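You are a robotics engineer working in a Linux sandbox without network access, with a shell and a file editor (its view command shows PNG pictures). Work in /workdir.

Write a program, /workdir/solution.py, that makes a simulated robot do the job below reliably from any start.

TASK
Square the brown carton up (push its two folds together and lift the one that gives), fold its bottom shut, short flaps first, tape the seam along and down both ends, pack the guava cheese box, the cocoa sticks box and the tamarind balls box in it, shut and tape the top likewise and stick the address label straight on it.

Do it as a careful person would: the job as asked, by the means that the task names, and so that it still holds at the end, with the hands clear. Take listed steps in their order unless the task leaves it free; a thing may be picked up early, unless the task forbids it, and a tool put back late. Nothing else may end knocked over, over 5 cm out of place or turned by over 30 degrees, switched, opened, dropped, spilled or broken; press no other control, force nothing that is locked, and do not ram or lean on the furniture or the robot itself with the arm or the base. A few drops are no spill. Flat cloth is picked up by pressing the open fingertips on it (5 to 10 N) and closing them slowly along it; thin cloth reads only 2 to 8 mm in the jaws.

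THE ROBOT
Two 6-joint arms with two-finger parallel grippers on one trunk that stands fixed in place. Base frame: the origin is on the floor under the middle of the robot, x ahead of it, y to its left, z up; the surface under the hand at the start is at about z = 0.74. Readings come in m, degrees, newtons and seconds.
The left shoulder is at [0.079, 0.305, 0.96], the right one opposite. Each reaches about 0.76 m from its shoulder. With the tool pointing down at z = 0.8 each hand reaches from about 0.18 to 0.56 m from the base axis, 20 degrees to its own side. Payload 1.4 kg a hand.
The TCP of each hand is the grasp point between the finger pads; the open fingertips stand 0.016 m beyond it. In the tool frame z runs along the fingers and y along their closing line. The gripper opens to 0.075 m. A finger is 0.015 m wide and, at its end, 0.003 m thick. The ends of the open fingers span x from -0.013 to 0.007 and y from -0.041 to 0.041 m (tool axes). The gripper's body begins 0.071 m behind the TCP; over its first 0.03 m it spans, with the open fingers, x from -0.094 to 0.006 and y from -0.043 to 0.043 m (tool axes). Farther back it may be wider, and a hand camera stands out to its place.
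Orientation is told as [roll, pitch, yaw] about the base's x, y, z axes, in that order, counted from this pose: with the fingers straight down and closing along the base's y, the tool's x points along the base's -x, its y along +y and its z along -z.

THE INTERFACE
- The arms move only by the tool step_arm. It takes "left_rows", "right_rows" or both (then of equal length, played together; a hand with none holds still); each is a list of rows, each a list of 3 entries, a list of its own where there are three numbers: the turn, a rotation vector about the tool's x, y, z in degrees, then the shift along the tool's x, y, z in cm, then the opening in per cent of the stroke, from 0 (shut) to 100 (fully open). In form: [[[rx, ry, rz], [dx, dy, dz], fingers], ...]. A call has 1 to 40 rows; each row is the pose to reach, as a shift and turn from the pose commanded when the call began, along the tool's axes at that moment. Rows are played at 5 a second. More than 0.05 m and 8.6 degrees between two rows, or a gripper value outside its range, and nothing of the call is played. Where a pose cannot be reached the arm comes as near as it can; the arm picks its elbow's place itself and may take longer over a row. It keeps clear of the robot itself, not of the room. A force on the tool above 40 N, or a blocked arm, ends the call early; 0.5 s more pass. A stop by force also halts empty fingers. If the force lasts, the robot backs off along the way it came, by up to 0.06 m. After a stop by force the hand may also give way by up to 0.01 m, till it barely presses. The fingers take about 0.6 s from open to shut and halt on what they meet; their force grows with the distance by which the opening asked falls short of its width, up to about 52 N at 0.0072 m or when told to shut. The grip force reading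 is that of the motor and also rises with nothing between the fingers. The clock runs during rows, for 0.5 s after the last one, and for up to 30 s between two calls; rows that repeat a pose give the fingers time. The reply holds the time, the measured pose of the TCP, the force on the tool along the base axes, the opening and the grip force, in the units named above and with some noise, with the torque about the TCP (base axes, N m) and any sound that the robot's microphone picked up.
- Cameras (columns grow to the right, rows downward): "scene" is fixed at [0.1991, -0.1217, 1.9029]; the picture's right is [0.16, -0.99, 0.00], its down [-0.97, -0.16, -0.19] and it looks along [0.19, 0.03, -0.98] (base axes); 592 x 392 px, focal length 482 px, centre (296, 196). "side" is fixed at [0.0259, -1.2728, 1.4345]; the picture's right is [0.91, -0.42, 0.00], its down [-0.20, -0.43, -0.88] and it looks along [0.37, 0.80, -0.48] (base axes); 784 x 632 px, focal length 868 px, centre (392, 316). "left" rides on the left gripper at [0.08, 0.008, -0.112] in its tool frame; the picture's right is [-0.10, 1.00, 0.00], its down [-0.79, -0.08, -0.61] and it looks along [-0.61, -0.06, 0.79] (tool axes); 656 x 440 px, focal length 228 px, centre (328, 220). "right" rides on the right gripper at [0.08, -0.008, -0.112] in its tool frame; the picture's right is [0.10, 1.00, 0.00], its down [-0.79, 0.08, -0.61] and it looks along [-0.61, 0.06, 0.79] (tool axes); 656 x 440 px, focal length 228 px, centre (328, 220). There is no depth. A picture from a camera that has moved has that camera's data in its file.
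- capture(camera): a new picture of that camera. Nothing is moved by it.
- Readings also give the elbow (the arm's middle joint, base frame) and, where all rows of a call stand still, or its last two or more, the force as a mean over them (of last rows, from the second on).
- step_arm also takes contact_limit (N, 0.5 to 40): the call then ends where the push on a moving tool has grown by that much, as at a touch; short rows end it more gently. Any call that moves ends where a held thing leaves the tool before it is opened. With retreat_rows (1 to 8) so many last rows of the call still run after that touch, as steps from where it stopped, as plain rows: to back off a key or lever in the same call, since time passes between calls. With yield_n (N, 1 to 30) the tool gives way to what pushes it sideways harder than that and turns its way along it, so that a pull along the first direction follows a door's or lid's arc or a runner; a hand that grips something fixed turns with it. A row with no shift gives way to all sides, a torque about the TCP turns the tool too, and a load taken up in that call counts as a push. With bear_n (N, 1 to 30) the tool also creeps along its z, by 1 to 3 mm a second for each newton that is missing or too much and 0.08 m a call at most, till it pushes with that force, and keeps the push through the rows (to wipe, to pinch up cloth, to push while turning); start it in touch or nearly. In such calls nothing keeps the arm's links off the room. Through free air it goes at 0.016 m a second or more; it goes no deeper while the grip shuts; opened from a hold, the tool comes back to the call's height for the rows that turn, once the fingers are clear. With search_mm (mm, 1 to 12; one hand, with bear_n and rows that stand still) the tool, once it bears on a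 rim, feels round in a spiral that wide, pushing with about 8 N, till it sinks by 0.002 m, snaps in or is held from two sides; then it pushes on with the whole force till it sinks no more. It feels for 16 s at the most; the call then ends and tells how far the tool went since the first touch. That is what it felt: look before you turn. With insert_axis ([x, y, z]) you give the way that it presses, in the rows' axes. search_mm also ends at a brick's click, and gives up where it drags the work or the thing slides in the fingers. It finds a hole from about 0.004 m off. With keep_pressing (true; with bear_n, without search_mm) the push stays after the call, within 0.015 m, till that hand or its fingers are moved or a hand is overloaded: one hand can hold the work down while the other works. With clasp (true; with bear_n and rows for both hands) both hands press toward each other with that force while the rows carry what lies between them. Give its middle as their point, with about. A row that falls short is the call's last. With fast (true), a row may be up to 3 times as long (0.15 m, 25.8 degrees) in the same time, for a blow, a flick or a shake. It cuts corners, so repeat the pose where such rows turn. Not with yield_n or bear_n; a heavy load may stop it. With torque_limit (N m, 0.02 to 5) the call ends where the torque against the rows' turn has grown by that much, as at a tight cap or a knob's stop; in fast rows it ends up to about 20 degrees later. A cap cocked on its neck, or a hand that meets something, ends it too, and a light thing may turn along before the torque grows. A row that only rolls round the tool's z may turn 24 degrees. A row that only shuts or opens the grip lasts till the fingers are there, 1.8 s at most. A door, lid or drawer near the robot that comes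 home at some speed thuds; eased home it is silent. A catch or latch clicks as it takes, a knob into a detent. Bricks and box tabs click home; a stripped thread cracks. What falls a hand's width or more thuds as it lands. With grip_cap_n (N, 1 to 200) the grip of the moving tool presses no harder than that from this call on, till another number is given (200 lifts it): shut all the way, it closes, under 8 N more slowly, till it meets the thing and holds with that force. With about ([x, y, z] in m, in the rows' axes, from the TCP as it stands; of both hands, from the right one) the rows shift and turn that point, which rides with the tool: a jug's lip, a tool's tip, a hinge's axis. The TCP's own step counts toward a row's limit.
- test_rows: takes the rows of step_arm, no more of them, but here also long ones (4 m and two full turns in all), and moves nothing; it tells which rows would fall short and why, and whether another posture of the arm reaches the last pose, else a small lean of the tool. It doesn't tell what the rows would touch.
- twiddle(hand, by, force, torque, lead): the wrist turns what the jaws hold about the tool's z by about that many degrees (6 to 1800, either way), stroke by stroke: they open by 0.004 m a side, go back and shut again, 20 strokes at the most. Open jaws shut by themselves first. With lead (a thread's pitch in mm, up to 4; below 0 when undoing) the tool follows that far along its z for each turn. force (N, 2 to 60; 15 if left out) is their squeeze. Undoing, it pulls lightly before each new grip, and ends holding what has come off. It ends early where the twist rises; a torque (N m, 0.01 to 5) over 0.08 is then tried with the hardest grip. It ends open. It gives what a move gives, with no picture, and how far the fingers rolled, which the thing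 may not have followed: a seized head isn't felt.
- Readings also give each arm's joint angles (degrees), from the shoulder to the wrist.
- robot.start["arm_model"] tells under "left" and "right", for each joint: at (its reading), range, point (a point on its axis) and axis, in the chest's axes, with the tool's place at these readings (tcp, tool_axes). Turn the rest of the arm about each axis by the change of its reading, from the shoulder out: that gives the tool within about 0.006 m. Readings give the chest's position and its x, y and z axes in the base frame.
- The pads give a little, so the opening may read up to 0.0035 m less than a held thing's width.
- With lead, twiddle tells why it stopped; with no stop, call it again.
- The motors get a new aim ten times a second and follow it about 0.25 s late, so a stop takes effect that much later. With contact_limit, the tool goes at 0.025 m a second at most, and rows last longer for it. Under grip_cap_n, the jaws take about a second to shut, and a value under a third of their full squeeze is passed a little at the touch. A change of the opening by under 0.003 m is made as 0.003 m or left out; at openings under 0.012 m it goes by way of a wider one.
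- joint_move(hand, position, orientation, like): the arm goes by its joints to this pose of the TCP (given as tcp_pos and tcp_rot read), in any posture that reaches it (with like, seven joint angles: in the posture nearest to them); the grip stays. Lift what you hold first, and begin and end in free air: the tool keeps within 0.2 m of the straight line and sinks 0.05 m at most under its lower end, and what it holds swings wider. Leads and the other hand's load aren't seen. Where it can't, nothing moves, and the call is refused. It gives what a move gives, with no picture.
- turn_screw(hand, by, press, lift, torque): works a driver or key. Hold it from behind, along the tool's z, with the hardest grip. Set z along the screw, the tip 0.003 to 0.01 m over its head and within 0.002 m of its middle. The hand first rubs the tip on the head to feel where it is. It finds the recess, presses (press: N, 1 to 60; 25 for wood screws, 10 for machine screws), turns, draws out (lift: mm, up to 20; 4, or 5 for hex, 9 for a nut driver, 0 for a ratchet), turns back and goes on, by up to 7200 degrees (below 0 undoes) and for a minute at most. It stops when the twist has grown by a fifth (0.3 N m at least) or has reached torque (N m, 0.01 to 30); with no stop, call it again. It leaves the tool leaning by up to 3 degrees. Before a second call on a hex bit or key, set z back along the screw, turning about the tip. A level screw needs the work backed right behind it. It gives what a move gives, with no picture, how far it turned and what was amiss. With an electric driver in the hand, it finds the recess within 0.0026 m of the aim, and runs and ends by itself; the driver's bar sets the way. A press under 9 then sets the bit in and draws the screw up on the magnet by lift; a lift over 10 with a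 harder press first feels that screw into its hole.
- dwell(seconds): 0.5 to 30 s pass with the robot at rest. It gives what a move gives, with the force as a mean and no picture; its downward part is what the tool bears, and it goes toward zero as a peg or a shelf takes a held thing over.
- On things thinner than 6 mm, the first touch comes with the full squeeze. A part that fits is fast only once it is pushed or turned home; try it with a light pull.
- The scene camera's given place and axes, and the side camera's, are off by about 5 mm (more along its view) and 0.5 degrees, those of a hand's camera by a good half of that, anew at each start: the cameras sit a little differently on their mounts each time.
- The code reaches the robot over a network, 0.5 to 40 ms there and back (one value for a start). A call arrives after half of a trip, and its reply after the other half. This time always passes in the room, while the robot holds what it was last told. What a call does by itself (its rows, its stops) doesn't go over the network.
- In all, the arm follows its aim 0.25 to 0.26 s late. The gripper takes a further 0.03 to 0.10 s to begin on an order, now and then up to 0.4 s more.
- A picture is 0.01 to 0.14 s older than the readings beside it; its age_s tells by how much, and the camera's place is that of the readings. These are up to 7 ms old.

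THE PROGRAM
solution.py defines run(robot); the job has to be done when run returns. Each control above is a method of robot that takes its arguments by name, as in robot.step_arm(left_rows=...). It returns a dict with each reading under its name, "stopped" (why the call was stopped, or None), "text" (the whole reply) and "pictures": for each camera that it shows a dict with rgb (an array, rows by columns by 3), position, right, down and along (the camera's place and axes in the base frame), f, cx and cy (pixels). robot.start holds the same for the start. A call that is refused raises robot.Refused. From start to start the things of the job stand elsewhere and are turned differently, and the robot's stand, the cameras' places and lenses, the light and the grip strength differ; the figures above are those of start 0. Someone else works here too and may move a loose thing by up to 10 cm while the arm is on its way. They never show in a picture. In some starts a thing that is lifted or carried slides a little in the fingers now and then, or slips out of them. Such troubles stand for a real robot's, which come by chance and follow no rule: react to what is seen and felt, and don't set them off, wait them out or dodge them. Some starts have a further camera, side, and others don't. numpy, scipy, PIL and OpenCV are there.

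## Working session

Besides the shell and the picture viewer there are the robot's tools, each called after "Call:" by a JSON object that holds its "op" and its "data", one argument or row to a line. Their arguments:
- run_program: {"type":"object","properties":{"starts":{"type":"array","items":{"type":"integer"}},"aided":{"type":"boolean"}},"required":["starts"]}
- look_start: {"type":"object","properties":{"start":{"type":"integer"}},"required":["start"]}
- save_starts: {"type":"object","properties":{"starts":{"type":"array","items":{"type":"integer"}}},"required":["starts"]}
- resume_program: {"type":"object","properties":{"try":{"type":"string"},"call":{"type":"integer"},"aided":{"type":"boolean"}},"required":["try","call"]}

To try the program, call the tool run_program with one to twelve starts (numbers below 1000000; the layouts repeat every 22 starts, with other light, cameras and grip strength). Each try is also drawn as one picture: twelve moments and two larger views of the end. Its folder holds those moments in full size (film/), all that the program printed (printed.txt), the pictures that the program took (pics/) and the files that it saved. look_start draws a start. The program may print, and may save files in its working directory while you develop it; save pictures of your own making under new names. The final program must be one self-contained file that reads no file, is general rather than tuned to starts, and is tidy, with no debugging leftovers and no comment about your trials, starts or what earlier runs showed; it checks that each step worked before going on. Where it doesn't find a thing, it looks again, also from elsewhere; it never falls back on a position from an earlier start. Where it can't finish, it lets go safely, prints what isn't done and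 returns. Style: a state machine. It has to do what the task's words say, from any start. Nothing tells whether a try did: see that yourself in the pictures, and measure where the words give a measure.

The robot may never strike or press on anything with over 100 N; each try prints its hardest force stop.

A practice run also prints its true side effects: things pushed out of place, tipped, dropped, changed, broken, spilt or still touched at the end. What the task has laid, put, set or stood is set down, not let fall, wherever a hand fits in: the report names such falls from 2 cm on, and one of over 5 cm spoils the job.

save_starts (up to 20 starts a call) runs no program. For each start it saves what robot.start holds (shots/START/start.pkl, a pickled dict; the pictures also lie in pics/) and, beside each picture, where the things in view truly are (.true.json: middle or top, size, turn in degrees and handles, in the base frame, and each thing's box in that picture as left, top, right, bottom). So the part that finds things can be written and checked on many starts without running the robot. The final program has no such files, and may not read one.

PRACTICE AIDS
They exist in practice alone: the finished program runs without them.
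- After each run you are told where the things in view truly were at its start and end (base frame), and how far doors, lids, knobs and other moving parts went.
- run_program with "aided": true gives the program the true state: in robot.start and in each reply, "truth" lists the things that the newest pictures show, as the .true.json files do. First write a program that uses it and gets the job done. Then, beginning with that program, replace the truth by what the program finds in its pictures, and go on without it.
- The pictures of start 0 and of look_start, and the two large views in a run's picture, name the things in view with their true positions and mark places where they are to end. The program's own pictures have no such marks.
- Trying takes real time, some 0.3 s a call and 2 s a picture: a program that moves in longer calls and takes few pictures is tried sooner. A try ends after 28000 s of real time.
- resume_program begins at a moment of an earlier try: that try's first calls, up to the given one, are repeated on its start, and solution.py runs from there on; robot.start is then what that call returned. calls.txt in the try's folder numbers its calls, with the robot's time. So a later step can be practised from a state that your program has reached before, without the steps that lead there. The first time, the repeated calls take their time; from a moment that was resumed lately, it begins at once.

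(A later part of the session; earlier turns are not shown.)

```bash
cd /workdir; ls; wc -l parts/*.py job.py; cat solution.py; cat cfg.json; cat R; cat exp.py
```

```text
D
G
L
M
R
T
__pycache__
_t.py
_t2.py
body.py
build.py
cfg.json
crop.py
dev.py
dry.py
ed.py
exp.py
feas.py
harness.py
job.py
kin.py
lay
layout.py
map.py
mklay.py
mont.py
parts
pics
rig.py
runs
shots
solution.py
start0
stub.py
syn
tmp
vis.py
   171 parts/a_geometry.py
   157 parts/b_arm.py
   227 parts/c_things.py
   255 parts/d_vision.py
   137 parts/e_world.py
   230 parts/f_rig.py
   381 parts/g_skills.py
   710 parts/h_job.py
  2282 job.py
  4550 total
import sys
sys.path.insert(0,'/workdir')
def run(robot):
    import harness
    harness.run(robot)
{"resume": "/workdir/runs/108_start17/st/233.pkl", "state": "", "stop": "", "exp": "1", "step": {}, "cams": ["side"]}#!/bin/bash
# R try call [state] [stop] : set cfg for a resume
python3 -c "
import json,sys; a=sys.argv[1:]+['','']; json.dump({'resume':f'/workdir/runs/{a[0]}/st/{a[1]}.pkl','state':a[2],'stop':a[3],'exp':'$EXP','step':{k.split(':')[0]:int(k.split(':')[1]) for k in '$STEP'.split()},'cams':'${CAMS:-side}'.split()},open('/workdir/cfg.json','w'))" "$@"; ls /workdir/runs/$1/st/$2.pkl
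from dev import *
def run(j,log,save):
    ims=[]; spy=j.rig.robot; fl=Strip.feel
    def feel(s,place):
        fl(s,place); a=j.right; at=a.pose@(a.grip.inverse()@Gun.ROLLER)
        for c in('side','scene','right'):
            ims.append(overlay(View(spy.capture(camera=c)['pictures'][c],a if c=='right' else j.rig.scene if c=='scene' else Mount(),j.rig.arms,{}),[],at=at,half=0.06,px=250))
        log((j.carton.rim.inverse()@at*1e3).round(),a.force,j.rig.heard,carton_truth(spy)[:36],(j.left.lag*1e3).round())
        if len(ims)>=6: raise Trouble('enough')
    Strip.feel=feel
    try: j.tape()
    except Trouble: sheet(ims,'im/x.png',n=6)
```

```bash
cd /workdir; grep -n "^class \|^def \|    def " parts/f_rig.py parts/g_skills.py parts/h_job.py
```

```text
parts/f_rig.py:3:class Rig:
parts/f_rig.py:6:    def __init__(self, robot, world):
parts/f_rig.py:15:    def other(self, arm):
parts/f_rig.py:18:    def call(self, tool, **arguments):
parts/f_rig.py:30:    def look(self, owner):
parts/f_rig.py:35:    def play(self, paths, **options):
parts/f_rig.py:56:    def is_harmless(self, stop):
parts/f_rig.py:61:    def move_together(self, ways, speed=0.1, jaws=None, **options):
parts/f_rig.py:75:    def move(self, arm, *way, speed=0.1, **options):
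parts/f_rig.py:78:    def grip(self, arm, jaws, force=200):
parts/f_rig.py:82:    def settle(self, *arms):
parts/f_rig.py:88:    def shove(self, arm, goal, load):
parts/f_rig.py:98:    def push_home(self, arm, way):
parts/f_rig.py:106:    def travel(self, arm, goal, jaws=None):
parts/f_rig.py:121:    def get_in_step(self, arm):
parts/f_rig.py:133:    def room(self, arm, q, obstacles, jaws=None, tip_weight=1):
parts/f_rig.py:140:    def ease(self, arm, poses, obstacles, jaws=None):
parts/f_rig.py:151:    def route(self, arm, goal, jaws):
parts/f_rig.py:157:        def gaps(q, opening):
parts/f_rig.py:164:        def free(q):
parts/f_rig.py:169:        def steps(a, b):
parts/f_rig.py:172:        def clear(a, b):
parts/f_rig.py:188:def shortest_path(lengths, passable):
parts/f_rig.py:205:def least(*margins):
parts/f_rig.py:214:def best_of(options, ease, enough=8):
parts/f_rig.py:226:def choose(options, ease, what, enough=8):
parts/g_skills.py:8:class Skills:
parts/g_skills.py:11:    def __init__(self, robot):
parts/g_skills.py:17:    def park(self, *arms):
parts/g_skills.py:21:    def recover(self):
parts/g_skills.py:29:    def withdraw(self, arm):
parts/g_skills.py:43:    def put_back(self, arm):
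parts/g_skills.py:47:    def face(self, arm, target, dips=(60, 45, 75), distances=(0.3, 0.36, 0.25, 0.45)):
parts/g_skills.py:58:    def find(self, thing, *arms):
parts/g_skills.py:77:    def take_stock(self):
parts/g_skills.py:84:    def approach(self, thing, poses, jaws):
parts/g_skills.py:96:    def close_in(self, ways, speed=0.05):
parts/g_skills.py:102:    def touch_down(self, arm, pose):
parts/g_skills.py:107:    def take(self, arm, thing, grip, force=200):
parts/g_skills.py:117:    def pinch(self, arm):
parts/g_skills.py:122:    def plan_brace(self, arm, carton, other_poses, enough=22):
parts/g_skills.py:128:        def ease(pose):
parts/g_skills.py:137:    def brace(self, arm, other_poses):
parts/g_skills.py:145:    def unbrace(self, arm):
parts/g_skills.py:150:    def release(self, arm):
parts/g_skills.py:158:    def put_down(self, arm, place):
parts/g_skills.py:164:    def carry_box(self, box, good_places, other_places):
parts/g_skills.py:168:        def ease(arm, pose):
parts/g_skills.py:177:        def plan(places):
parts/g_skills.py:192:    def free_places(self, thing, zones, spots, yaws, margin=0.035, depth=0.025):
parts/g_skills.py:202:    def slide_gun(self, places):
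parts/g_skills.py:207:        def ease(option):
parts/g_skills.py:218:    def plan_haul(self, carton, beds, places, obstacles=None):
parts/g_skills.py:232:        def sequel(after, place):
parts/g_skills.py:235:        def support(haul, place):
parts/g_skills.py:239:        def ease(plan):
parts/g_skills.py:248:class Pinch:
parts/g_skills.py:253:    def __init__(self, carton, k, offset, slant, side):
parts/g_skills.py:266:    def room(self, pose):
parts/g_skills.py:273:class Haul:
parts/g_skills.py:276:    def __init__(self, rig, obstacles, arm, pinch, start, tilt):
parts/g_skills.py:282:    def taken(self):
parts/g_skills.py:286:    def way_in(self):
parts/g_skills.py:290:    def way_out(self, end):
parts/g_skills.py:293:    def flight(self, end, lift):
parts/g_skills.py:298:    def ease_to(self, end, lift):
parts/g_skills.py:312:class Strip:
parts/g_skills.py:322:    def __init__(self, rig, carton):
parts/g_skills.py:326:    def normal(self, place):
parts/g_skills.py:329:    def gun_at(self, place, push=0):
parts/g_skills.py:335:    def feel(self, place):
parts/g_skills.py:340:    def roll(self, stretch, rips):
parts/g_skills.py:357:    def round_corner(self, last, coming):
parts/g_skills.py:363:    def cut(self):
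parts/g_skills.py:370:def viewpoint(target, axes, distance):
parts/g_skills.py:375:def column(pose):
parts/g_skills.py:380:def by_distance(spots, point):
parts/h_job.py:3:class Job(Skills):
parts/h_job.py:6:    def __init__(self, robot):
parts/h_job.py:12:    def run(self, state=0):
parts/h_job.py:33:    def survey(self):
parts/h_job.py:61:    def survey_poses(self, arm, count=10):
parts/h_job.py:77:    def lay_out(self):
parts/h_job.py:85:        def places(turns):
parts/h_job.py:90:        def room(place, points):
parts/h_job.py:93:        def squaring_ease(place):
parts/h_job.py:113:    def flat_goal(self):
parts/h_job.py:116:    def sliding_path(self, spot):
parts/h_job.py:124:    def make_room(self):
parts/h_job.py:133:    def keep_clear(self, zones=None):
parts/h_job.py:141:    def gun_ease(self, place):
parts/h_job.py:147:    def move_gun(self, zones):
parts/h_job.py:156:    def slide_carton(self):
parts/h_job.py:169:    def drag(self, spot, height=0.009, load=6):
parts/h_job.py:174:        def way(shift):
parts/h_job.py:187:    def nudge(self, turn):
parts/h_job.py:192:        def stroke(arm, point, inward, angle):
parts/h_job.py:198:        def ease(option):
parts/h_job.py:221:    def square(self):
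parts/h_job.py:233:    def fold_stop(self, base, obstacles):
parts/h_job.py:238:    def push_folds(self, height, bend=145):
parts/h_job.py:246:        def fold(corner):
parts/h_job.py:249:        def pushed(corner):
parts/h_job.py:254:        def swing(first, last, arms=rig.arms):
parts/h_job.py:284:    def measure_corner(self):
parts/h_job.py:291:        def fits(corner):
parts/h_job.py:298:    def carry(self, beds, places):
parts/h_job.py:331:    def centre(self, slack=0.012):
parts/h_job.py:337:    def tumble(self, *beds):
parts/h_job.py:342:    def push_into_reach(self):
parts/h_job.py:347:        def places(length, radius):
parts/h_job.py:352:        def way(length, radius):
parts/h_job.py:356:        def ease(arc):
parts/h_job.py:369:    def stand_up(self):
parts/h_job.py:379:    def lay_on_end(self):
parts/h_job.py:386:    def fold_flaps(self):
parts/h_job.py:398:    def measure_long_flaps(self):
parts/h_job.py:403:        def fits(k, angle):
parts/h_job.py:412:    def fold_short_flaps(self):
parts/h_job.py:416:        def push(arm, angle):
parts/h_job.py:431:    def fold_long_flaps(self):
parts/h_job.py:442:        def hold(dip, angle, turn=0, jaws=carton.CARD):
parts/h_job.py:446:        def bearing(angle, *rest, pull=0):
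parts/h_job.py:450:        def push(azimuth, angle, force=0):
parts/h_job.py:455:        def ease(dip):
parts/h_job.py:492:    def tape(self):
parts/h_job.py:501:        def flatten(height):
parts/h_job.py:523:    def put_gun_down(self):
parts/h_job.py:528:    def put_gun_back(self):
parts/h_job.py:538:    def packing_grip(self, box, place, obstacles):
parts/h_job.py:543:    def set_aside(self, box, zones):
parts/h_job.py:552:    def pack(self):
parts/h_job.py:563:        def way(last_lean):
parts/h_job.py:585:    def note_if_packed(self, box):
parts/h_job.py:587:        def views():
parts/h_job.py:601:    def take_label(self):
parts/h_job.py:605:        def way_in(tilt, grip):
parts/h_job.py:609:        def ease(option):
parts/h_job.py:637:    def stick_label(self):
parts/h_job.py:641:        def press(x, y):
parts/h_job.py:658:    def look_over(self):
parts/h_job.py:682:def fold_grip(corner):
parts/h_job.py:709:def run(robot):
```

```bash
cd /workdir; cat parts/g_skills.py
```

```text
# ------------------------------------------------------------------------------ skills

HOVER = 0.07
BOX_GRIP = 16
BRACE, BRACE_JAWS = 15, 0.02


class Skills:
    """Looking at things, picking them up and putting them down."""

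    def __init__(self, robot):
        self.world = World()
        self.rig = Rig(robot, self.world)
        self.left, self.right = self.rig.arms
        self.carton, self.gun, self.label = self.world.carton, self.world.gun, self.world.label

    def park(self, *arms):
        for arm in arms:
            self.rig.travel(arm, arm.tool(np.array([35.0 * arm.side, 0, 80, 40, 0, 0])), FULL_OPENING)

    def recover(self):
        """Stop pressing, put down what is held and draw the hands back, as far as each of that goes."""
        for step, arm in itertools.product((self.withdraw, self.put_back, self.park), self.rig.arms):
            try:
                step(arm)
            except Trouble as trouble:
                print(f'While drawing the {arm.name} hand back: {trouble}.')

    def withdraw(self, arm):
        """Take a hand a little way off what it touches or pinches."""
        rig, obstacles = self.rig, self.world.obstacles()
        if arm.load and arm.opening < arm.load.thinnest:
            arm.load.put(Pose(arm.pose.p, arm.load.pose.R))
            arm.load.on_table, arm.load = True, None
        if rig.room(arm, arm.joints(arm.pose), obstacles) < 0.015:
            pose = arm.pose
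            rig.move(arm, pose)
            if not arm.load and arm.opening > arm.jaws + 0.001:
                rig.grip(arm, min(arm.opening + 0.015, FULL_OPENING))
            ways = [pose.backed(back).raised(up) for back, up in ((0.04, 0.01), (0.03, 0.03), (0, 0.05), (0.02, 0.15))]
            rig.move(arm, best_of(ways, lambda way: rig.ease(arm, [way], obstacles))[0] or ways[0], speed=0.05)

    def put_back(self, arm):
        if arm.load and arm.load is not self.label:
            self.put_down(arm, arm.load.pose)

    def face(self, arm, target, dips=(60, 45, 75), distances=(0.3, 0.36, 0.25, 0.45)):
        """Bring a hand to where its camera has a point in plain view."""
        obstacles, other = self.world.obstacles(), self.rig.other(arm)
        beside = other.bulk(other.goal)
        options = (viewpoint(target, aim(arm.bearing(target) + arm.side * swing, dip), distance)
                   for distance in distances for dip in dips for swing in (-25, 0, -45, 20))
        pose = choose(options, lambda pose: min(self.rig.ease(arm, [pose], obstacles, FULL_OPENING),
                                                1000 * ball_gap(arm.balls(arm.joints(pose)), beside)),
                      'get a look', 15)
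        self.rig.travel(arm, pose, FULL_OPENING)

    def find(self, thing, *arms):
        """Find a thing with the scene camera and these hands' cameras, or else from elsewhere."""
        rig = self.rig
        views = [rig.look(owner) for owner in (rig.scene, *arms)]
        if self.world.locate(thing, views):
            return views
        for arm in rig.arms:
            if not arm.load:
                self.park(arm)
        views = [rig.look(rig.scene)]
        for arm in rig.arms:
            if not arm.load:
                self.face(arm, thing.pose.p, distances=(0.36, 0.45, 0.6))
                views.append(rig.look(arm))
                self.park(arm)
        if not self.world.locate(thing, views):
            raise Trouble(f'the {thing.name} is not to be seen')
        return views

    def take_stock(self):
        """Look for those of the loose things that are not seen where they were."""
        world, views = self.world, [self.rig.look(self.rig.scene)]
        for thing in world.things:
            if thing.on_table and is_gone(thing, world.evidence(thing, views)):
                world.locate(thing, views)

    def approach(self, thing, poses, jaws):
        """Bring hands to poses that were planned for a thing, and see that it is still there."""
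        planned = thing.pose
        jaws = jaws if isinstance(jaws, dict) else dict.fromkeys(poses, jaws)
        for arm, pose in poses.items():
            self.rig.travel(arm, pose, jaws[arm])
        self.find(thing, *poses)
        if norm(thing.pose.p - planned.p) > 0.015 or norm(planned.turn_to(thing.pose)) > 8:
            raise Moved(f'the {thing.name} has moved')
        for arm, pose in poses.items():
            self.rig.travel(arm, pose, jaws[arm])

    def close_in(self, ways, speed=0.05):
        """Go to the first pose of each hand's way, settle there and go on slowly."""
        self.rig.move_together({arm: way[:1] for arm, way in ways.items()})
        self.rig.settle(*ways)
        self.rig.move_together({arm: way[1:] for arm, way in ways.items()}, speed)

    def touch_down(self, arm, pose):
        """Set the fingertips down on what lies under a pose; gives how much higher that is."""
        self.close_in({arm: [pose.raised(0.014), pose.raised(-0.003).pressing(-3 * UP)]}, 0.03)
        return (arm.pose @ TIP - pose @ TIP)[2]

    def take(self, arm, thing, grip, force=200):
        """Grasp a thing from above; grip is the tool's pose in the thing's frame."""
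        self.approach(thing, {arm: (thing.pose @ grip).raised(HOVER)}, thing.jaws)
        pose = thing.pose @ grip
        self.close_in({arm: [pose.raised(0.04), pose]})
        self.rig.grip(arm, 0, force)
        if arm.opening < thing.thinnest:
            raise Trouble(f'the {arm.name} hand missed the {thing.name}')
        arm.load, arm.grip, thing.on_table, thing.handled = thing, grip, False, True

    def pinch(self, arm):
        self.rig.grip(arm, 0)
        if arm.opening < 0.001:
            raise Trouble(f'the {arm.name} hand missed the flap')

    def plan_brace(self, arm, carton, other_poses, enough=22):
        """A pose on the carton's shut upper side, clear of where the other hand has to go; and its ease."""
        rig, other, roof = self.rig, self.rig.other(arm), carton.roof
        obstacles = self.world.obstacles([self.carton], also=[carton])
        beside = np.vstack([other.bulk(pose) for pose in other_poses])

        def ease(pose):
            return least(lambda: rig.ease(arm, [pose.raised(0.012)], obstacles, BRACE_JAWS) - 8,
                         lambda: 1000 * min(ball_gap(arm.bulk(way, BRACE_JAWS), beside)
                                            for way in (pose.raised(0.02), pose.pressing(-BRACE * UP))))

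        return best_of((tip_at(roof @ (arm.side * x, y, 0), aim(arm.side * azimuth, dip, arm.side * roll))
                        for y in (0, -0.03, 0.03) for x in (-0.01, -0.04, 0.04) for roll in (-40, -20, -60, 45)
                        for azimuth in range(-30, -106, -15) for dip in (56, 62, 48, 40)), ease, enough)

    def brace(self, arm, other_poses):
        """Hold the carton down."""
        rig, pose = self.rig, self.plan_brace(arm, self.carton, other_poses)[0]
        if not pose:
            raise Trouble('there is no way to hold the carton down')
        rig.travel(arm, pose.raised(0.02), BRACE_JAWS)
        rig.move(arm, pose, pose.pressing(-BRACE * UP), speed=0.05)

    def unbrace(self, arm):
        if arm.goal.wrench.any():
            self.rig.move_together({hand: [hand.goal.raised(0), hand.goal.raised(0.02 * (hand is arm))] for hand in self.rig.arms})
            self.park(arm)

    def release(self, arm):
        """Let go of the thing held, which stands on something, and rise from it."""
        thing = arm.load
        thing.put(arm.goal @ arm.grip.inverse())
        arm.load, thing.on_table = None, True
        self.rig.grip(arm, thing.jaws)
        self.rig.move(arm, arm.goal.raised(HOVER))

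    def put_down(self, arm, place):
        pose = place @ arm.grip
        self.rig.travel(arm, pose.raised(0.03))
        self.close_in({arm: [pose.raised(0.015), pose.raised(-0.001)]}, 0.03)
        self.release(arm)

    def carry_box(self, box, good_places, other_places):
        """Move a box to the first of the places that one of the hands can bring it to."""
        rig, obstacles, jaws = self.rig, self.world.obstacles(but=[box]), box.jaws

        def ease(arm, pose):
            return rig.ease(arm, column(pose), obstacles, jaws)

        holds = [(arm, box.grip(turn, shift, lean, cant), box.grip(turn, shift, lean, 0, cant))
                 for cant in (0, 10, -10, 20, -20) for shift in (0, 0.02, -0.02) for lean in (0, 15, -15, 30, -30, 45)
                 for turn in (0, 180) for arm in rig.arms]
        holds = [(*hold, ease(hold[0], box.pose @ hold[1])) for hold in holds]
        holds = sorted((hold for hold in holds if hold[3] > 0), key=lambda hold: -min(hold[3], 8))[:16]

        def plan(places):
            return best_of(itertools.product(places, holds), lambda way: min(way[1][3], ease(way[1][0], way[0] @ way[1][2])),
                           min([8] + [hold[3] for hold in holds[:1]]))[0]

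        way = plan(good_places) or plan(other_places)
        if not way:
            raise Trouble(f'there is no way to move the {box.name}')
        place, (arm, grip, seated, _) = way
        self.park(rig.other(arm))
        self.take(arm, box, grip, BOX_GRIP)
        rig.move(arm, arm.goal.raised(0.03))
        arm.grip = seated
        self.put_down(arm, place)
        self.find(box, arm)

    def free_places(self, thing, zones, spots, yaws, margin=0.035, depth=0.025):
        """Poses of a thing on the table that are clear of some zones and of the other things."""
        others = [other.bulk() for other in self.world.things + [self.label] if other.on_table and other is not thing]
        others, zones = Solids(np.concatenate([[self.world.leaflet]] + others)), Solids(zones)
        for spot, yaw in itertools.product(spots, yaws):
            place = Pose(spot, rz(yaw))
            balls = placed(place, thing.balls)
            if zones.gap(balls) > 0 and others.gap(balls) > margin and self.world.depth_on_top(balls[:, :3]).min() > depth:
                yield place

    def slide_gun(self, places):
        """Slide the tape gun by its handle to the first of the places that the hand can follow."""
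        rig, gun, arm = self.rig, self.gun, self.right
        obstacles = self.world.obstacles(but=[gun])

        def ease(option):
            place, grip = option
            return rig.ease(arm, column(place @ grip) + column(gun.pose @ grip), obstacles, Gun.jaws)

        place, grip = choose(itertools.product(places, gun.SLIDING_GRIPS), ease, 'move the tape gun')
        self.take(arm, gun, grip)
        rig.move(arm, *[gun.pose.toward(place, share) @ grip for share in np.linspace(0.2, 1, 5)], speed=0.06)
        rig.settle(arm)
        self.release(arm)
        self.find(gun, arm)

    def plan_haul(self, carton, beds, places, obstacles=None):
        """A way to carry the carton to one of these places and on to one of these beds; and its ease."""
        obstacles, hauls = obstacles or self.world.obstacles(but=[self.carton]), []
        for bed in beds:
            after, laying = carton.tumbled(bed), carton.bed is None and bed is not None
            holds = ([(end, -end * slant) for end in (1, -1) for slant in (132, 134, 130)] if laying else
                     itertools.product((0, -0.3, 0.3, -0.6, 0.6), sorted(range(-66, 67, 11), key=abs)))
            for (offset, slant), k, side in itertools.product(holds, (carton.FRONT, carton.BACK), (1, -1)):
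                pinch, start = Pinch(after, k, offset, slant, side), carton.middle.turned(rx(180 * laying))
                hauls += [Haul(self.rig, obstacles, arm, pinch, start, tilt) for arm in self.rig.arms
                          for tilt in ((13, 17, 21) if carton.bed == carton.FRONT else (0,))]
        hauls = sorted((haul for haul in hauls if haul.ease > 0), key=lambda haul: haul.tilt / 2 - min(haul.ease, 12))

        @functools.cache
        def sequel(after, place):
            return math.inf if after.bed is None else self.plan_haul(after.at(place), [None], places[:24])[1]

        def support(haul, place):
            after = haul.pinch.carton.at(place)
            return self.plan_brace(self.rig.other(haul.arm), after, haul.way_out(after.middle), 8)[1] if haul.pinch.by_end else math.inf

        def ease(plan):
            place, lift, haul = plan
            return least(lambda: haul.ease, lambda: haul.ease_to(place @ haul.pinch.carton.stance(), lift),
                         lambda: sequel(haul.pinch.carton, place), lambda: support(haul, place))

        lifts = (0.009,) if carton.filled else (0.025, 0.06)
        return best_of(itertools.product(places, lifts, hauls[:80]), ease, min([8] + [haul.ease for haul in hauls[:1]]))


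class Pinch:
    """A hold on one of the carton's upper flaps, by its edge or by its end, in the carton's frame."""

    JAWS, DEPTH = 0.045, 0.019

    def __init__(self, carton, k, offset, slant, side):
        flap, width = carton.middle.inverse() @ carton.flap(k, carton.upper[k]), carton.wall(k)[1]
        axes, touched = rx(180 + slant) @ rz(90 * side), [3 * k + 1]
        self.by_end = abs(slant) > 90
        if self.by_end:
            tip, self.out = (0, offset * (width - self.DEPTH), 0.043), offset * axes[1]
            touched.append(3 * ((k - offset) % 4) + 1)
        else:
            tip, self.out = (0, offset * width, carton.FLAP - self.DEPTH), UP / axes[2, 2]
        self.pose = flap @ tip_at(tip, axes)
        self.carton, self.blocks = carton, carton.stance().inverse() @ carton.shape()
        self.untouched = np.delete(self.blocks, touched, 0)

    def room(self, pose):
        """The gap between the carton and the open hand at a pose."""
        finger = FINGER + (0, self.JAWS / 2, 0, 0)
        return min(Solids(self.untouched).gap(placed(pose, np.vstack([finger, finger * (1, -1, 1, 1)]))),
                   Solids(self.blocks).gap(placed(pose, np.vstack([PALM, STALK]))))


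class Haul:
    """A plan to take the carton by a pinch. The jaws may come tilted: it follows them as it rises."""

    def __init__(self, rig, obstacles, arm, pinch, start, tilt):
        self.rig, self.obstacles, self.arm, self.pinch = rig, obstacles, arm, pinch
        self.start, self.tilt = start, tilt
        self.ease = least(lambda: rig.ease(arm, self.way_in()[::-2], obstacles, Pinch.JAWS),
                          lambda: 3000 * pinch.room(pinch.pose))

    def taken(self):
        tool = (self.start @ self.pinch.pose).backed(0.008)
        return Pose(tool.p, rotation(self.tilt * np.cross(UP, tool.R[:, 2]))) @ Pose(-tool.p) @ self.start

    def way_in(self):
        pose = self.taken() @ self.pinch.pose
        return [pose @ Pose(self.pinch.out * distance) for distance in (0.038, 0.03, 0)]

    def way_out(self, end):
        return [end @ self.pinch.pose @ Pose(self.pinch.out * distance) for distance in (0, 0.038)]

    def flight(self, end, lift):
        """The carton's frames in the air, with its lowest corner at a height above the table."""
        frames = [self.taken().toward(end, share) for share in np.linspace(0, 1, 9)]
        return [frame.raised(TABLE + lift - (frame @ self.pinch.blocks)[..., 2].min()) for frame in frames]

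    def ease_to(self, end, lift):
        margin = self.rig.ease(self.arm, self.way_out(end), self.obstacles, Pinch.JAWS)
        last = self.arm.joints(self.way_in()[-1])
        for frame in self.flight(end, lift) if margin > 0 else []:
            pose = frame @ self.pinch.pose
            q, carton = self.arm.joints(pose), self.pinch.carton
            margin = least(lambda: min(margin, 45 - np.abs(q - last).max()),
                           lambda: self.rig.ease(self.arm, [pose], self.obstacles, 0),
                           lambda: 1000 * Solids(frame @ self.pinch.blocks).gap(self.arm.balls(q)[:16]),
                           lambda: 1000 * self.obstacles.gap(placed(frame @ carton.stance().inverse(), carton.balls)))
            last = q
        return margin


class Strip:
    """A strip of tape in the laying. The gun's places are the roller's x and z from the rim, and its pitch."""

    END, TOP = Carton.LENGTH / 2 + Carton.CARD + Gun.RADIUS, Carton.CARD / 2 + Gun.RADIUS
    UP_WALL = np.array([(END, -0.043, 103), (END, -0.005, 103)])
    FIRST_HALF = np.array([(0.1, TOP, 92), (0.009, TOP, 75)])
    SECOND_HALF = np.array([(0.009, TOP, 75), (-0.1, TOP, 20)])
    DOWN_WALL = np.array([(-END, -0.006, 17), (-END, -0.046, 20)])
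    PUSH, STEP = 5.5, 0.008

    def __init__(self, rig, carton):
        self.rig, self.carton, self.arm = rig, carton, rig.right
        self.offset = np.zeros(3)

    def normal(self, place):
        return self.carton.pose.R @ (UP if place[1] > 0 else (np.sign(place[0]), 0, 0))

    def gun_at(self, place, push=0):
        """The tool pose that has the gun at a place, pushing its roller against the card."""
        (x, z, pitch), rim = place, self.carton.rim
        pose = tip_at(rim @ (x, 0, z) + self.offset, rim.R @ rx(90) @ rz(-pitch), Gun.ROLLER) @ self.arm.grip
        return pose.pressing(-push * self.normal(place), self.arm.grip.inverse() @ Gun.ROLLER)

    def feel(self, place):
        """The roller bears on the card here: note how far from its aim that is."""
        roller, normal = self.arm.grip.inverse() @ Gun.ROLLER, self.normal(place)
        self.offset += normal * (normal @ (self.arm.pose @ roller - self.arm.goal @ roller))

    def roll(self, stretch, rips):
        """Roll along a stretch, on which the tape is heard to rip off its roll so many times."""
        rig, arm = self.rig, self.arm
        places = np.linspace(*stretch, math.ceil(norm((stretch[1] - stretch[0])[:2]) / self.STEP) + 1)
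        rig.heard.clear()
        for push in (self.PUSH, 1.4 * self.PUSH):
            rig.move(arm, self.gun_at(places[0]), self.gun_at(places[0], push), speed=0.04)
            self.feel(places[0])
            for place in places:
                rig.move(arm, self.gun_at(place, push))
            self.feel(places[-1])
            rig.move(arm, self.gun_at(places[-1]))
            if rig.heard.count('rip') >= rips:
                break
        if rig.heard.count('rip') - rig.heard.count('snap') < rips - 1:
            raise Trouble('the tape did not take')

    def round_corner(self, last, coming):
        wall, top = sorted((last[1], coming[0]), key=lambda place: place[1])
        out, up = (0.014 * np.sign(wall[0]), 0, 0), (0, 0.012, 0)
        way = [wall + out, (wall[0], *top[1:]) + np.add(out, up), top + up]
        self.rig.move(self.arm, *map(self.gun_at, way[::1 if wall[0] > 0 else -1]), speed=0.06)

    def cut(self):
        """Tip the gun toward its blade and draw it off the wall till the tape snaps."""
        self.rig.move(self.arm, self.gun_at((-self.END - 0.03, -0.04, 52)), self.gun_at((-self.END - 0.1, 0.06, 70)))
        if 'snap' not in self.rig.heard:
            raise Trouble('the tape was not cut')


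def viewpoint(target, axes, distance):
    """The tool pose with these axes whose camera sees a point above the fingertips."""
    return Pose(target - axes @ (CAMERA + distance * unit((-0.27, 0, 1))), axes)


def column(pose):
    """The poses on a hand's way straight down to this one."""
    return [pose.raised(share * HOVER) for share in (0, 1, 0.33, 0.67)]


def by_distance(spots, point):
    return spots[np.argsort(norm(spots - point))]
```

```bash
cd /workdir; sed -n 1,385p parts/h_job.py
```

```text
# ------------------------------------------------------------------------------ the job

class Job(Skills):
    """The states of the job. Each looks at how things stand, and does what is left to do."""

    def __init__(self, robot):
        super().__init__(robot)
        self.bench = self.squaring_place = None
        self.turning_spot = self.zones = None
        self.packed = []

    def run(self, state=0):
        """Go through the states. One that fails is entered again, till its patience is used up."""
        setbacks = collections.Counter()
        while state < len(STATES) and setbacks[state] < PATIENCE:
            name, step = STATES[state]
            try:
                step(self)
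                state += 1
            except Moved:
                setbacks[state] += 1
                if self.right.load:
                    self.recover()
            except Trouble as trouble:
                print(f'While trying to {name}: {trouble}.')
                setbacks[state] += 3
                self.recover()
        self.recover()
        print('Not done: ' + '; '.join(name for name, _ in STATES[state:]) if STATES[state:] else 'Done.')

    # -------------------------------------------------------------------------- getting ready

    def survey(self):
        """Find all things, and calibrate the arms and the cameras on them."""
        rig, world = self.rig, self.world
        self.park(*rig.arms)
        views = [rig.look(rig.scene)]
        world.find_table(views)
        for thing in world.things:
            world.locate(thing, views)
        for arm in rig.arms:
            for pose in self.survey_poses(arm):
                rig.travel(arm, pose)
                views.append(rig.look(arm))
            self.park(arm)
        fingers = [fingertip_term([view for view in views if view.owner is arm]) for arm in rig.arms]
        if self.carton.on_table or world.locate(self.carton, views):
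            world.calibrate(views, [self.carton], (30, 20, 12), fingers)
            for reaches in ((20, 14, 10, 7, 5), (10, 7, 5)):
                world.calibrate(views, [thing for thing in world.things if thing.on_table], reaches, fingers)
                world.orient_flat_carton(views)
        missing = [thing for thing in world.things if not world.locate(thing, views)]
        if missing or not world.locate_label(views):
            raise Trouble(f'the {(missing + [self.label])[0].name} is not to be seen')
        world.calibrate(views, world.things + [self.label], (6, 4, 3, 2, 2), fingers)
        world.find_table(views)
        for arm in rig.arms:
            arm.goal = arm.pose
        self.gun.home = self.gun.x.copy()

    def survey_poses(self, arm, count=10):
        """Poses well above the table, in postures that differ as much as they can."""
        obstacles = self.world.obstacles(floor=TABLE + 0.08)
        sights = [self.carton, self.carton, self.gun if arm is self.right else self.world.feeder]
        targets = [thing.pose.p for thing in sights if thing.on_table] or [BEST_BENCH]
        poses = (viewpoint(RANDOM.choice(targets), aim(*RANDOM.uniform((-110, 15, -150), (110, 90, 150))),
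                           RANDOM.uniform(0.25, 0.42)) for _ in range(4000))
        poses = list(itertools.islice((pose for pose in poses if self.rig.ease(arm, [pose], obstacles) > 25), 60))
        q = np.array([arm.joints(pose) for pose in [arm.goal] + poses])
        distances, chosen, tour = norm(q[:, None] - q), [0], [0]
        for _ in range(count):
            chosen.append(distances[chosen].min(0).argmax())
        while set(chosen) - set(tour):
            tour.append(min(set(chosen) - set(tour), key=lambda k: distances[tour[-1], k]))
        return [poses[k - 1] for k in tour[1:]]

    def lay_out(self):
        """Choose where to square the carton and where to work on it, clear of what has to stay."""
        rig, world, carton = self.rig, self.world, self.carton
        standing = world.obstacles([carton, self.gun, *world.boxes], floor=TABLE - 0.1)
        box = lattice((-0.11, -0.135, 0), (0.11, 0.135, 0.15))
        outside = fold_grip(2).moved((0.02, 0, 0.004))
        swing = [outside, outside.backed(0.04), fold_grip(70), fold_grip(140)]

        def places(turns):
            options = itertools.product(grid(BEST_BENCH - (0.03, 0.04, 0), 0.07, 0.11, 0.01), turns)
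            options = sorted(options, key=lambda option: norm(np.r_[option[0] - BEST_BENCH, option[1] / 400]))
            return (Pose(spot, rz(BENCH_YAW + turn)) for spot, turn in options)

        def room(place, points):
            return min(1000 * standing.gap(placed(place, points)) - 12, 1000 * world.depth_on_top(place.p) - 90)

        def squaring_ease(place):
            return least(lambda: room(place, lattice((-0.2, -0.125, 0), (0.25, 0.125, 0.07))),
                         lambda: self.fold_stop(place, standing)[1] - 4,
                         lambda: rig.ease(self.right, [place @ pose for pose in swing], standing, 0),
                         lambda: 1000 * world.depth_on_top(place @ outside.p) - 20,
                         lambda: self.plan_haul(Carton.made_up(place, Carton.FRONT), [None], [self.bench], standing)[1])

        self.bench = choose(places([0]), lambda place: room(place, box), 'find room to work')
        self.squaring_place = choose(places([-3, -7, -11, -15, -19]), squaring_ease, 'find room to square the carton')
        goal = self.flat_goal.p
        self.turning_spot = choose(
            by_distance(grid(goal, 0.14, 0.14, 0.02), goal),
            lambda spot: min(min(1000 * standing.gap(placed(pose, FLAT_SHEET)), 1000 * world.depth_on_top(pose.p) - 60)
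                             for pose in self.sliding_path(spot)[1:]), 'turn the flat carton', 25)
        self.zones = [self.bench @ block((-0.2, -0.16, 0), (0.25, 0.4, 0.2)),
                      self.squaring_place @ block((-0.18, -0.15, 0), (0.28, 0.15, 0.2))]
        hand = self.right.balls(self.right.joints(self.squaring_place @ outside), 0)[12:]
        self.zones += [block(ball[:3] - ball[3] - 0.006, ball[:3] + ball[3] + 0.006) for ball in hand]

    @property
    def flat_goal(self):
        return self.squaring_place @ Pose((Carton.WIDTH / 2, 0, 0))

    def sliding_path(self, spot):
        """The flat carton's poses on its way: to a spot, round on it, and on to its goal."""
        start, goal = self.carton.pose, self.flat_goal
        corners = [start, Pose(spot, start.R), Pose(spot, goal.R), goal]
        if norm(start.turn_to(goal)) < 10:
            corners = [start, goal]
        return [start] + [a.toward(b, share) for a, b in zip(corners, corners[1:]) for share in np.linspace(0.2, 1, 5)]

    def make_room(self):
        """Move the boxes and the tape gun out of the carton's way."""
        gun = self.gun
        zones = self.zones + [pose @ block((-0.21, -0.155, 0), (0.21, 0.155, 0.1))
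                              for pose in self.sliding_path(self.turning_spot)[1:]]
        self.keep_clear(zones)
        if Solids(zones).gap(placed(gun.pose, gun.balls)) < -0.005:
            self.move_gun(zones)

    def keep_clear(self, zones=None):
        """Move the boxes that lie where the carton or the hands have to go."""
        zones = (zones or self.zones) + [self.bench @ END_ROOM]
        self.take_stock()
        for box in sorted(self.world.boxes, key=lambda box: box.x[0]):
            if box.on_table and Solids(zones).gap(placed(box.pose, box.balls)) < -0.008:
                self.set_aside(box, zones)

    def gun_ease(self, place):
        """How easily the tape gun can be taken up from a place."""
        pose = place @ Gun.GRIP
        return least(lambda: self.right.slack(pose), lambda: self.rig.ease(
            self.right, column(pose), self.world.obstacles(but=[self.gun]), Gun.jaws))

    def move_gun(self, zones):
        """Slide the gun to a free place; if it can be done, to one from which it can be taken up."""
        gun = self.gun
        places = self.free_places(gun, zones, grid(gun.x, 0.14, 0.2, 0.02), gun.x[2] + np.arange(0, 66, 5), 0.015, -0.04)
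        places = sorted(places, key=lambda place: (-(min(self.gun_ease(place), 9) // 3),
                                                   norm(np.r_[place.p - gun.pose.p, gun.pose.turn_to(place) / 600])))
        self.slide_gun(places)
        raise Moved('the tape gun has been slid aside')

    def slide_carton(self):
        """Slide and turn the flat carton, stroke by stroke, to where it is to be squared."""
        for _ in range(16):
            turn = self.carton.pose.turn_to(self.flat_goal)[2]
            spot, tolerance = (self.turning_spot, 0.04) if abs(turn) > 6 else (self.flat_goal.p, 0.012)
            if norm(self.carton.pose.p - spot) > tolerance:
                self.drag(spot)
            elif abs(turn) > 6:
                self.nudge(turn)
            else:
                return
        raise Trouble('the flat carton does not come to its place')

    def drag(self, spot, height=0.009, load=6):
        """Drag the carton under two fingertips to a spot."""
        rig, carton, arm = self.rig, self.carton, self.right
        obstacles = self.world.obstacles(but=[carton])

        def way(shift):
            return [arm.upright(place + (shift, 0, height)) for place in (carton.pose.p, spot)]

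        shift = choose((0, -0.03, -0.06, -0.09), lambda shift: rig.ease(arm, way(shift), obstacles), 'drag the carton')
        self.park(self.left)
        self.approach(carton, {arm: way(shift)[0].raised(HOVER)}, FULL_OPENING)
        first, last = way(shift)
        self.close_in({arm: [first.raised(0.015), first]}, 0.03)
        rig.shove(arm, last, load)
        rig.move(arm, last, last.raised(HOVER))
        carton.x[:2] = spot[:2]
        self.find(carton, arm)

    def nudge(self, turn):
        """Turn the flat carton by a part of an angle, pushing at its edge next to a corner."""
        rig, carton = self.rig, self.carton
        obstacles, standing = (self.world.obstacles([carton], floor) for floor in (TABLE - 0.01, TABLE - 0.1))

        def stroke(arm, point, inward, angle):
            pivot = Pose(np.cross(UP, inward) * 0.11 ** 2 / np.cross(point, inward)[2])
            places = [carton.pose @ pivot.turned(rz(share * angle)) @ pivot.inverse() for share in np.linspace(0, 1, 5)]
            tips = [places[0] @ (point - 0.028 * inward)] + [place @ (point - 0.002 * inward) for place in places]
            return places, [arm.upright(tip + 0.002 * UP) for tip in tips]

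        def ease(option):
            places, way = stroke(*option)
            return min(rig.ease(option[0], way + [way[0].raised(HOVER), way[-1].raised(HOVER)], obstacles, 0),
                       1000 * self.world.depth_on_top(places[-1].p) - 50,
                       *[1000 * standing.gap(placed(place, FLAT_SHEET)) for place in places[1:]])

        sense = np.sign(turn)
        pushes = [(arm, end * np.array(point), end * np.array(inward)) for arm in rig.arms[::-1] for end in (1, -1)
                  for point, inward in (((0.145, -0.122 * sense, 0), (0, sense, 0)), ((0.177, 0.095 * sense, 0), (-1, 0, 0)))]
        pushes.sort(key=lambda push: norm(stroke(*push, 20 * sense)[0][-1].p - self.turning_spot))
        option = choose([(*push, sense * min(abs(turn), most)) for most in (35, 20, 10) for push in pushes],
                        ease, 'turn the flat carton', 12)
        arm = option[0]
        self.park(rig.other(arm))
        self.approach(carton, {arm: stroke(*option)[1][0].raised(HOVER)}, 0)
        places, way = stroke(*option)
        self.close_in({arm: [way[0].raised(0.012)] + way})
        rig.move(arm, way[-1].raised(HOVER))
        carton.put(places[-1])
        self.find(carton, arm)

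    # -------------------------------------------------------------------------- the carton

    def square(self):
        """Open the carton, and bend it as far past square as it then springs back."""
        self.keep_clear()
        for height in (0.0035, 0.0015, 0.0055, 0) * 2:
            if self.carton.corner > 87:
                return
            if self.carton.corner < 6:
                self.slide_carton()
            self.push_folds(height)
            self.measure_corner()
        raise Trouble('the carton does not stay square')

    def fold_stop(self, base, obstacles):
        """The left hand's pose behind the fold that stays on the table, in the base's frame; and its ease."""
        stops = [tip_at((-Carton.LENGTH / 2 - 0.007, 0, 0.0015), aim(azimuth, 55, -90)) for azimuth in (0, 8, 16, 24)]
        return best_of(stops, lambda stop: self.rig.ease(self.left, [base @ stop], obstacles, 0), 12)

    def push_folds(self, height, bend=145):
        """Push the two folds together, lift the one that gives and swing it over to an angle.

        The flat carton gives only to a push between its two layers, at this height over the table.
        """
        rig, carton, left, right = self.rig, self.carton, self.left, self.right
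        start, inset = carton.corner, 0.02 * (carton.corner > 55)

        def fold(corner):
            return carton.base @ fold_grip(corner).moved((-inset, 0, height))

        def pushed(corner):
            push, down = (np.interp(corner, FOLD_FORCES[0], forces) for forces in FOLD_FORCES[1:])
            return {left: stop.pressing(0.9 * push * outward - 6 * UP),
                    right: fold(corner).pressing(-push * outward - down * UP)}

        def swing(first, last, arms=rig.arms):
            rig.move_together({arm: [pushed(corner)[arm] for corner in np.linspace(first, last, 8)] for arm in arms}, 0.04)
            return norm(left.pose @ TIP - right.pose @ TIP)

        stop = self.fold_stop(carton.base, self.world.obstacles([carton], TABLE - 0.1))[0]
        if not stop:
            raise Trouble('the left hand does not reach the fold')
        self.approach(carton, {left: (carton.base @ stop).raised(0.05), right: fold(start).backed(0.05)}, 0)
        stop, outward = carton.base @ stop, carton.base.R[:, 0]
        self.touch_down(left, stop)
        if start < 6:
            height += self.touch_down(right, fold(2).moved(0.014 * outward - height * UP))
            rig.move(right, fold(2).moved(0.014 * outward), fold(2), speed=0.03)
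            if swing(2, 2) - swing(2, 45) < 0.012:
                swing(45, 2)
                rig.move_together({left: [stop, stop.backed(0.05)], right: [fold(2), fold(2).backed(0.05)]})
                return
            start = 45
        else:
            self.close_in({right: [fold(start).backed(0.015), fold(start)]})
        swing(start, 94)
        rig.move(left, stop, stop.backed(0.02))
        carton.shear(94)
        self.park(left)
        swing(94, bend, [right])
        rig.call('dwell', seconds=CREASING_TIME)
        rig.move(right, *[fold(corner).pressing(-down * UP) for corner, down in np.linspace((bend, 4), (92, 0), 6)],
                 fold(88).backed(0.06), speed=0.06)
        carton.shear(88)

    def measure_corner(self):
        """See at what angle the walls of the lying carton have come to rest."""
        rig, carton = self.rig, self.carton
        for arm in rig.arms:
            self.face(arm, carton.base.p + 0.07 * UP)
        evidence = self.world.evidence(carton, [rig.look(owner) for owner in (rig.scene, *rig.arms)])

        def fits(corner):
            carton.shear(corner)
            return agreement(evidence, carton.pose @ inner_points(carton, 300)[None]).mean()

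        carton.shear(max(range(2, 110, 3), key=fits))
        self.world.fit_shape(self.find(carton, *rig.arms))

    def carry(self, beds, places):
        """Carry the carton by a flap to one of these places, to lie on one of these walls or to stand."""
        rig, carton = self.rig, self.carton
        plan = self.plan_haul(carton, beds, places)[0]
        if not plan:
            raise Trouble('there is no way to carry the carton')
        place, lift, haul = plan
        arm, after, body = haul.arm, haul.pinch.carton.at(place), carton.middle.inverse() @ haul.start
        helper = rig.other(arm)
        self.park(helper)
        self.approach(carton, {arm: haul.way_in()[0]}, Pinch.JAWS)
        haul.start = carton.middle @ body
        ready, taken = haul.way_in()[1:]
        if haul.pinch.by_end:
            self.brace(helper, [ready, taken])
        self.close_in({arm: [ready, taken]})
        if haul.pinch.by_end:
            rig.push_home(arm, unit(taken.p - ready.p))
        self.pinch(arm)
        self.unbrace(helper)
        rig.move(arm, *[frame @ haul.pinch.pose for frame in haul.flight(after.middle, lift)])
        down, clear = haul.way_out(after.middle)
        rig.move(arm, down, speed=0.04)
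        carton.x, carton.bed = after.x, after.bed
        if haul.pinch.by_end:
            self.brace(helper, [down, clear])
        rig.grip(arm, 0.014 if haul.pinch.by_end else Pinch.JAWS)
        rig.move(arm, clear)
        self.unbrace(helper)
        if carton.bed is None:
            carton.name_sides(BENCH_YAW)
        self.look_over()

    def centre(self, slack=0.012):
        """Set the standing carton on the bench, unless it stands there."""
        carton, bench = self.carton, self.bench
        if max(norm(carton.pose.p - bench.p), norm(carton.pose.turn_to(bench)) / 250) > slack:
            self.carry([None], [bench, bench.turned(rz(180))])

    def tumble(self, *beds):
        """Give the carton a quarter turn, on to one of these walls or to stand."""
        turns = sorted(range(0, 360, 15), key=lambda turn: abs(nearest(turn, 0)))
        self.carry(beds, [self.bench @ Pose((0, -back, 0), rz(turn)) for back in (0, 0.03, 0.06) for turn in turns])

    def push_into_reach(self):
        """Push the lying carton away along an arc, till a hand has room to take its upper flap."""
        rig, carton, arm = self.rig, self.carton, self.right
        obstacles = self.world.obstacles([carton], TABLE - 0.1)

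        def places(length, radius):
            pivot = Pose((radius, 0, 0))
            return [carton.pose @ pivot.turned(rz(-math.degrees(arc / radius))) @ pivot.inverse()
                    for arc in np.linspace(0, length, 5)]

        def way(length, radius):
            fingers = tip_at((-0.1 ** 2 / radius, -0.135, 0.132), aim(90, 88))
            return [carton.pose @ fingers.moved((0, -0.02, 0))] + [place @ fingers for place in places(length, radius)]

        def ease(arc):
            return least(lambda: min(1000 * obstacles.gap(placed(place, carton.balls)) for place in places(*arc)[2:]) - 5,
                         lambda: rig.ease(arm, way(*arc), obstacles),
                         lambda: self.plan_haul(carton.at(places(*arc)[-2]), [None], [self.bench])[1])

        arc = choose(itertools.product((0.02, 0.035, 0.05, 0.07, 0.1), (0.2, 0.13, 0.4, 2)), ease, 'get at the carton', 5)
        self.park(self.left)
        self.approach(carton, {arm: way(*arc)[0].raised(0.035)}, FULL_OPENING)
        poses = way(*arc)
        self.close_in({arm: poses + [poses[-2].raised(0.03)]})
        carton.put(places(*arc)[-1])
        self.look_over()

    def stand_up(self):
        carton = self.carton
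        self.keep_clear()
        if carton.bed == carton.FRONT and self.plan_haul(carton, [None], [self.bench])[1] < 2:
            self.push_into_reach()
            raise Moved('the carton has been pushed into reach')
        if carton.bed is not None:
            self.tumble(None)
        self.centre()

    def lay_on_end(self):
        self.keep_clear()
        if self.carton.bed is None:
            self.tumble(Carton.LEFT, Carton.RIGHT)

    # -------------------------------------------------------------------------- the flaps
```

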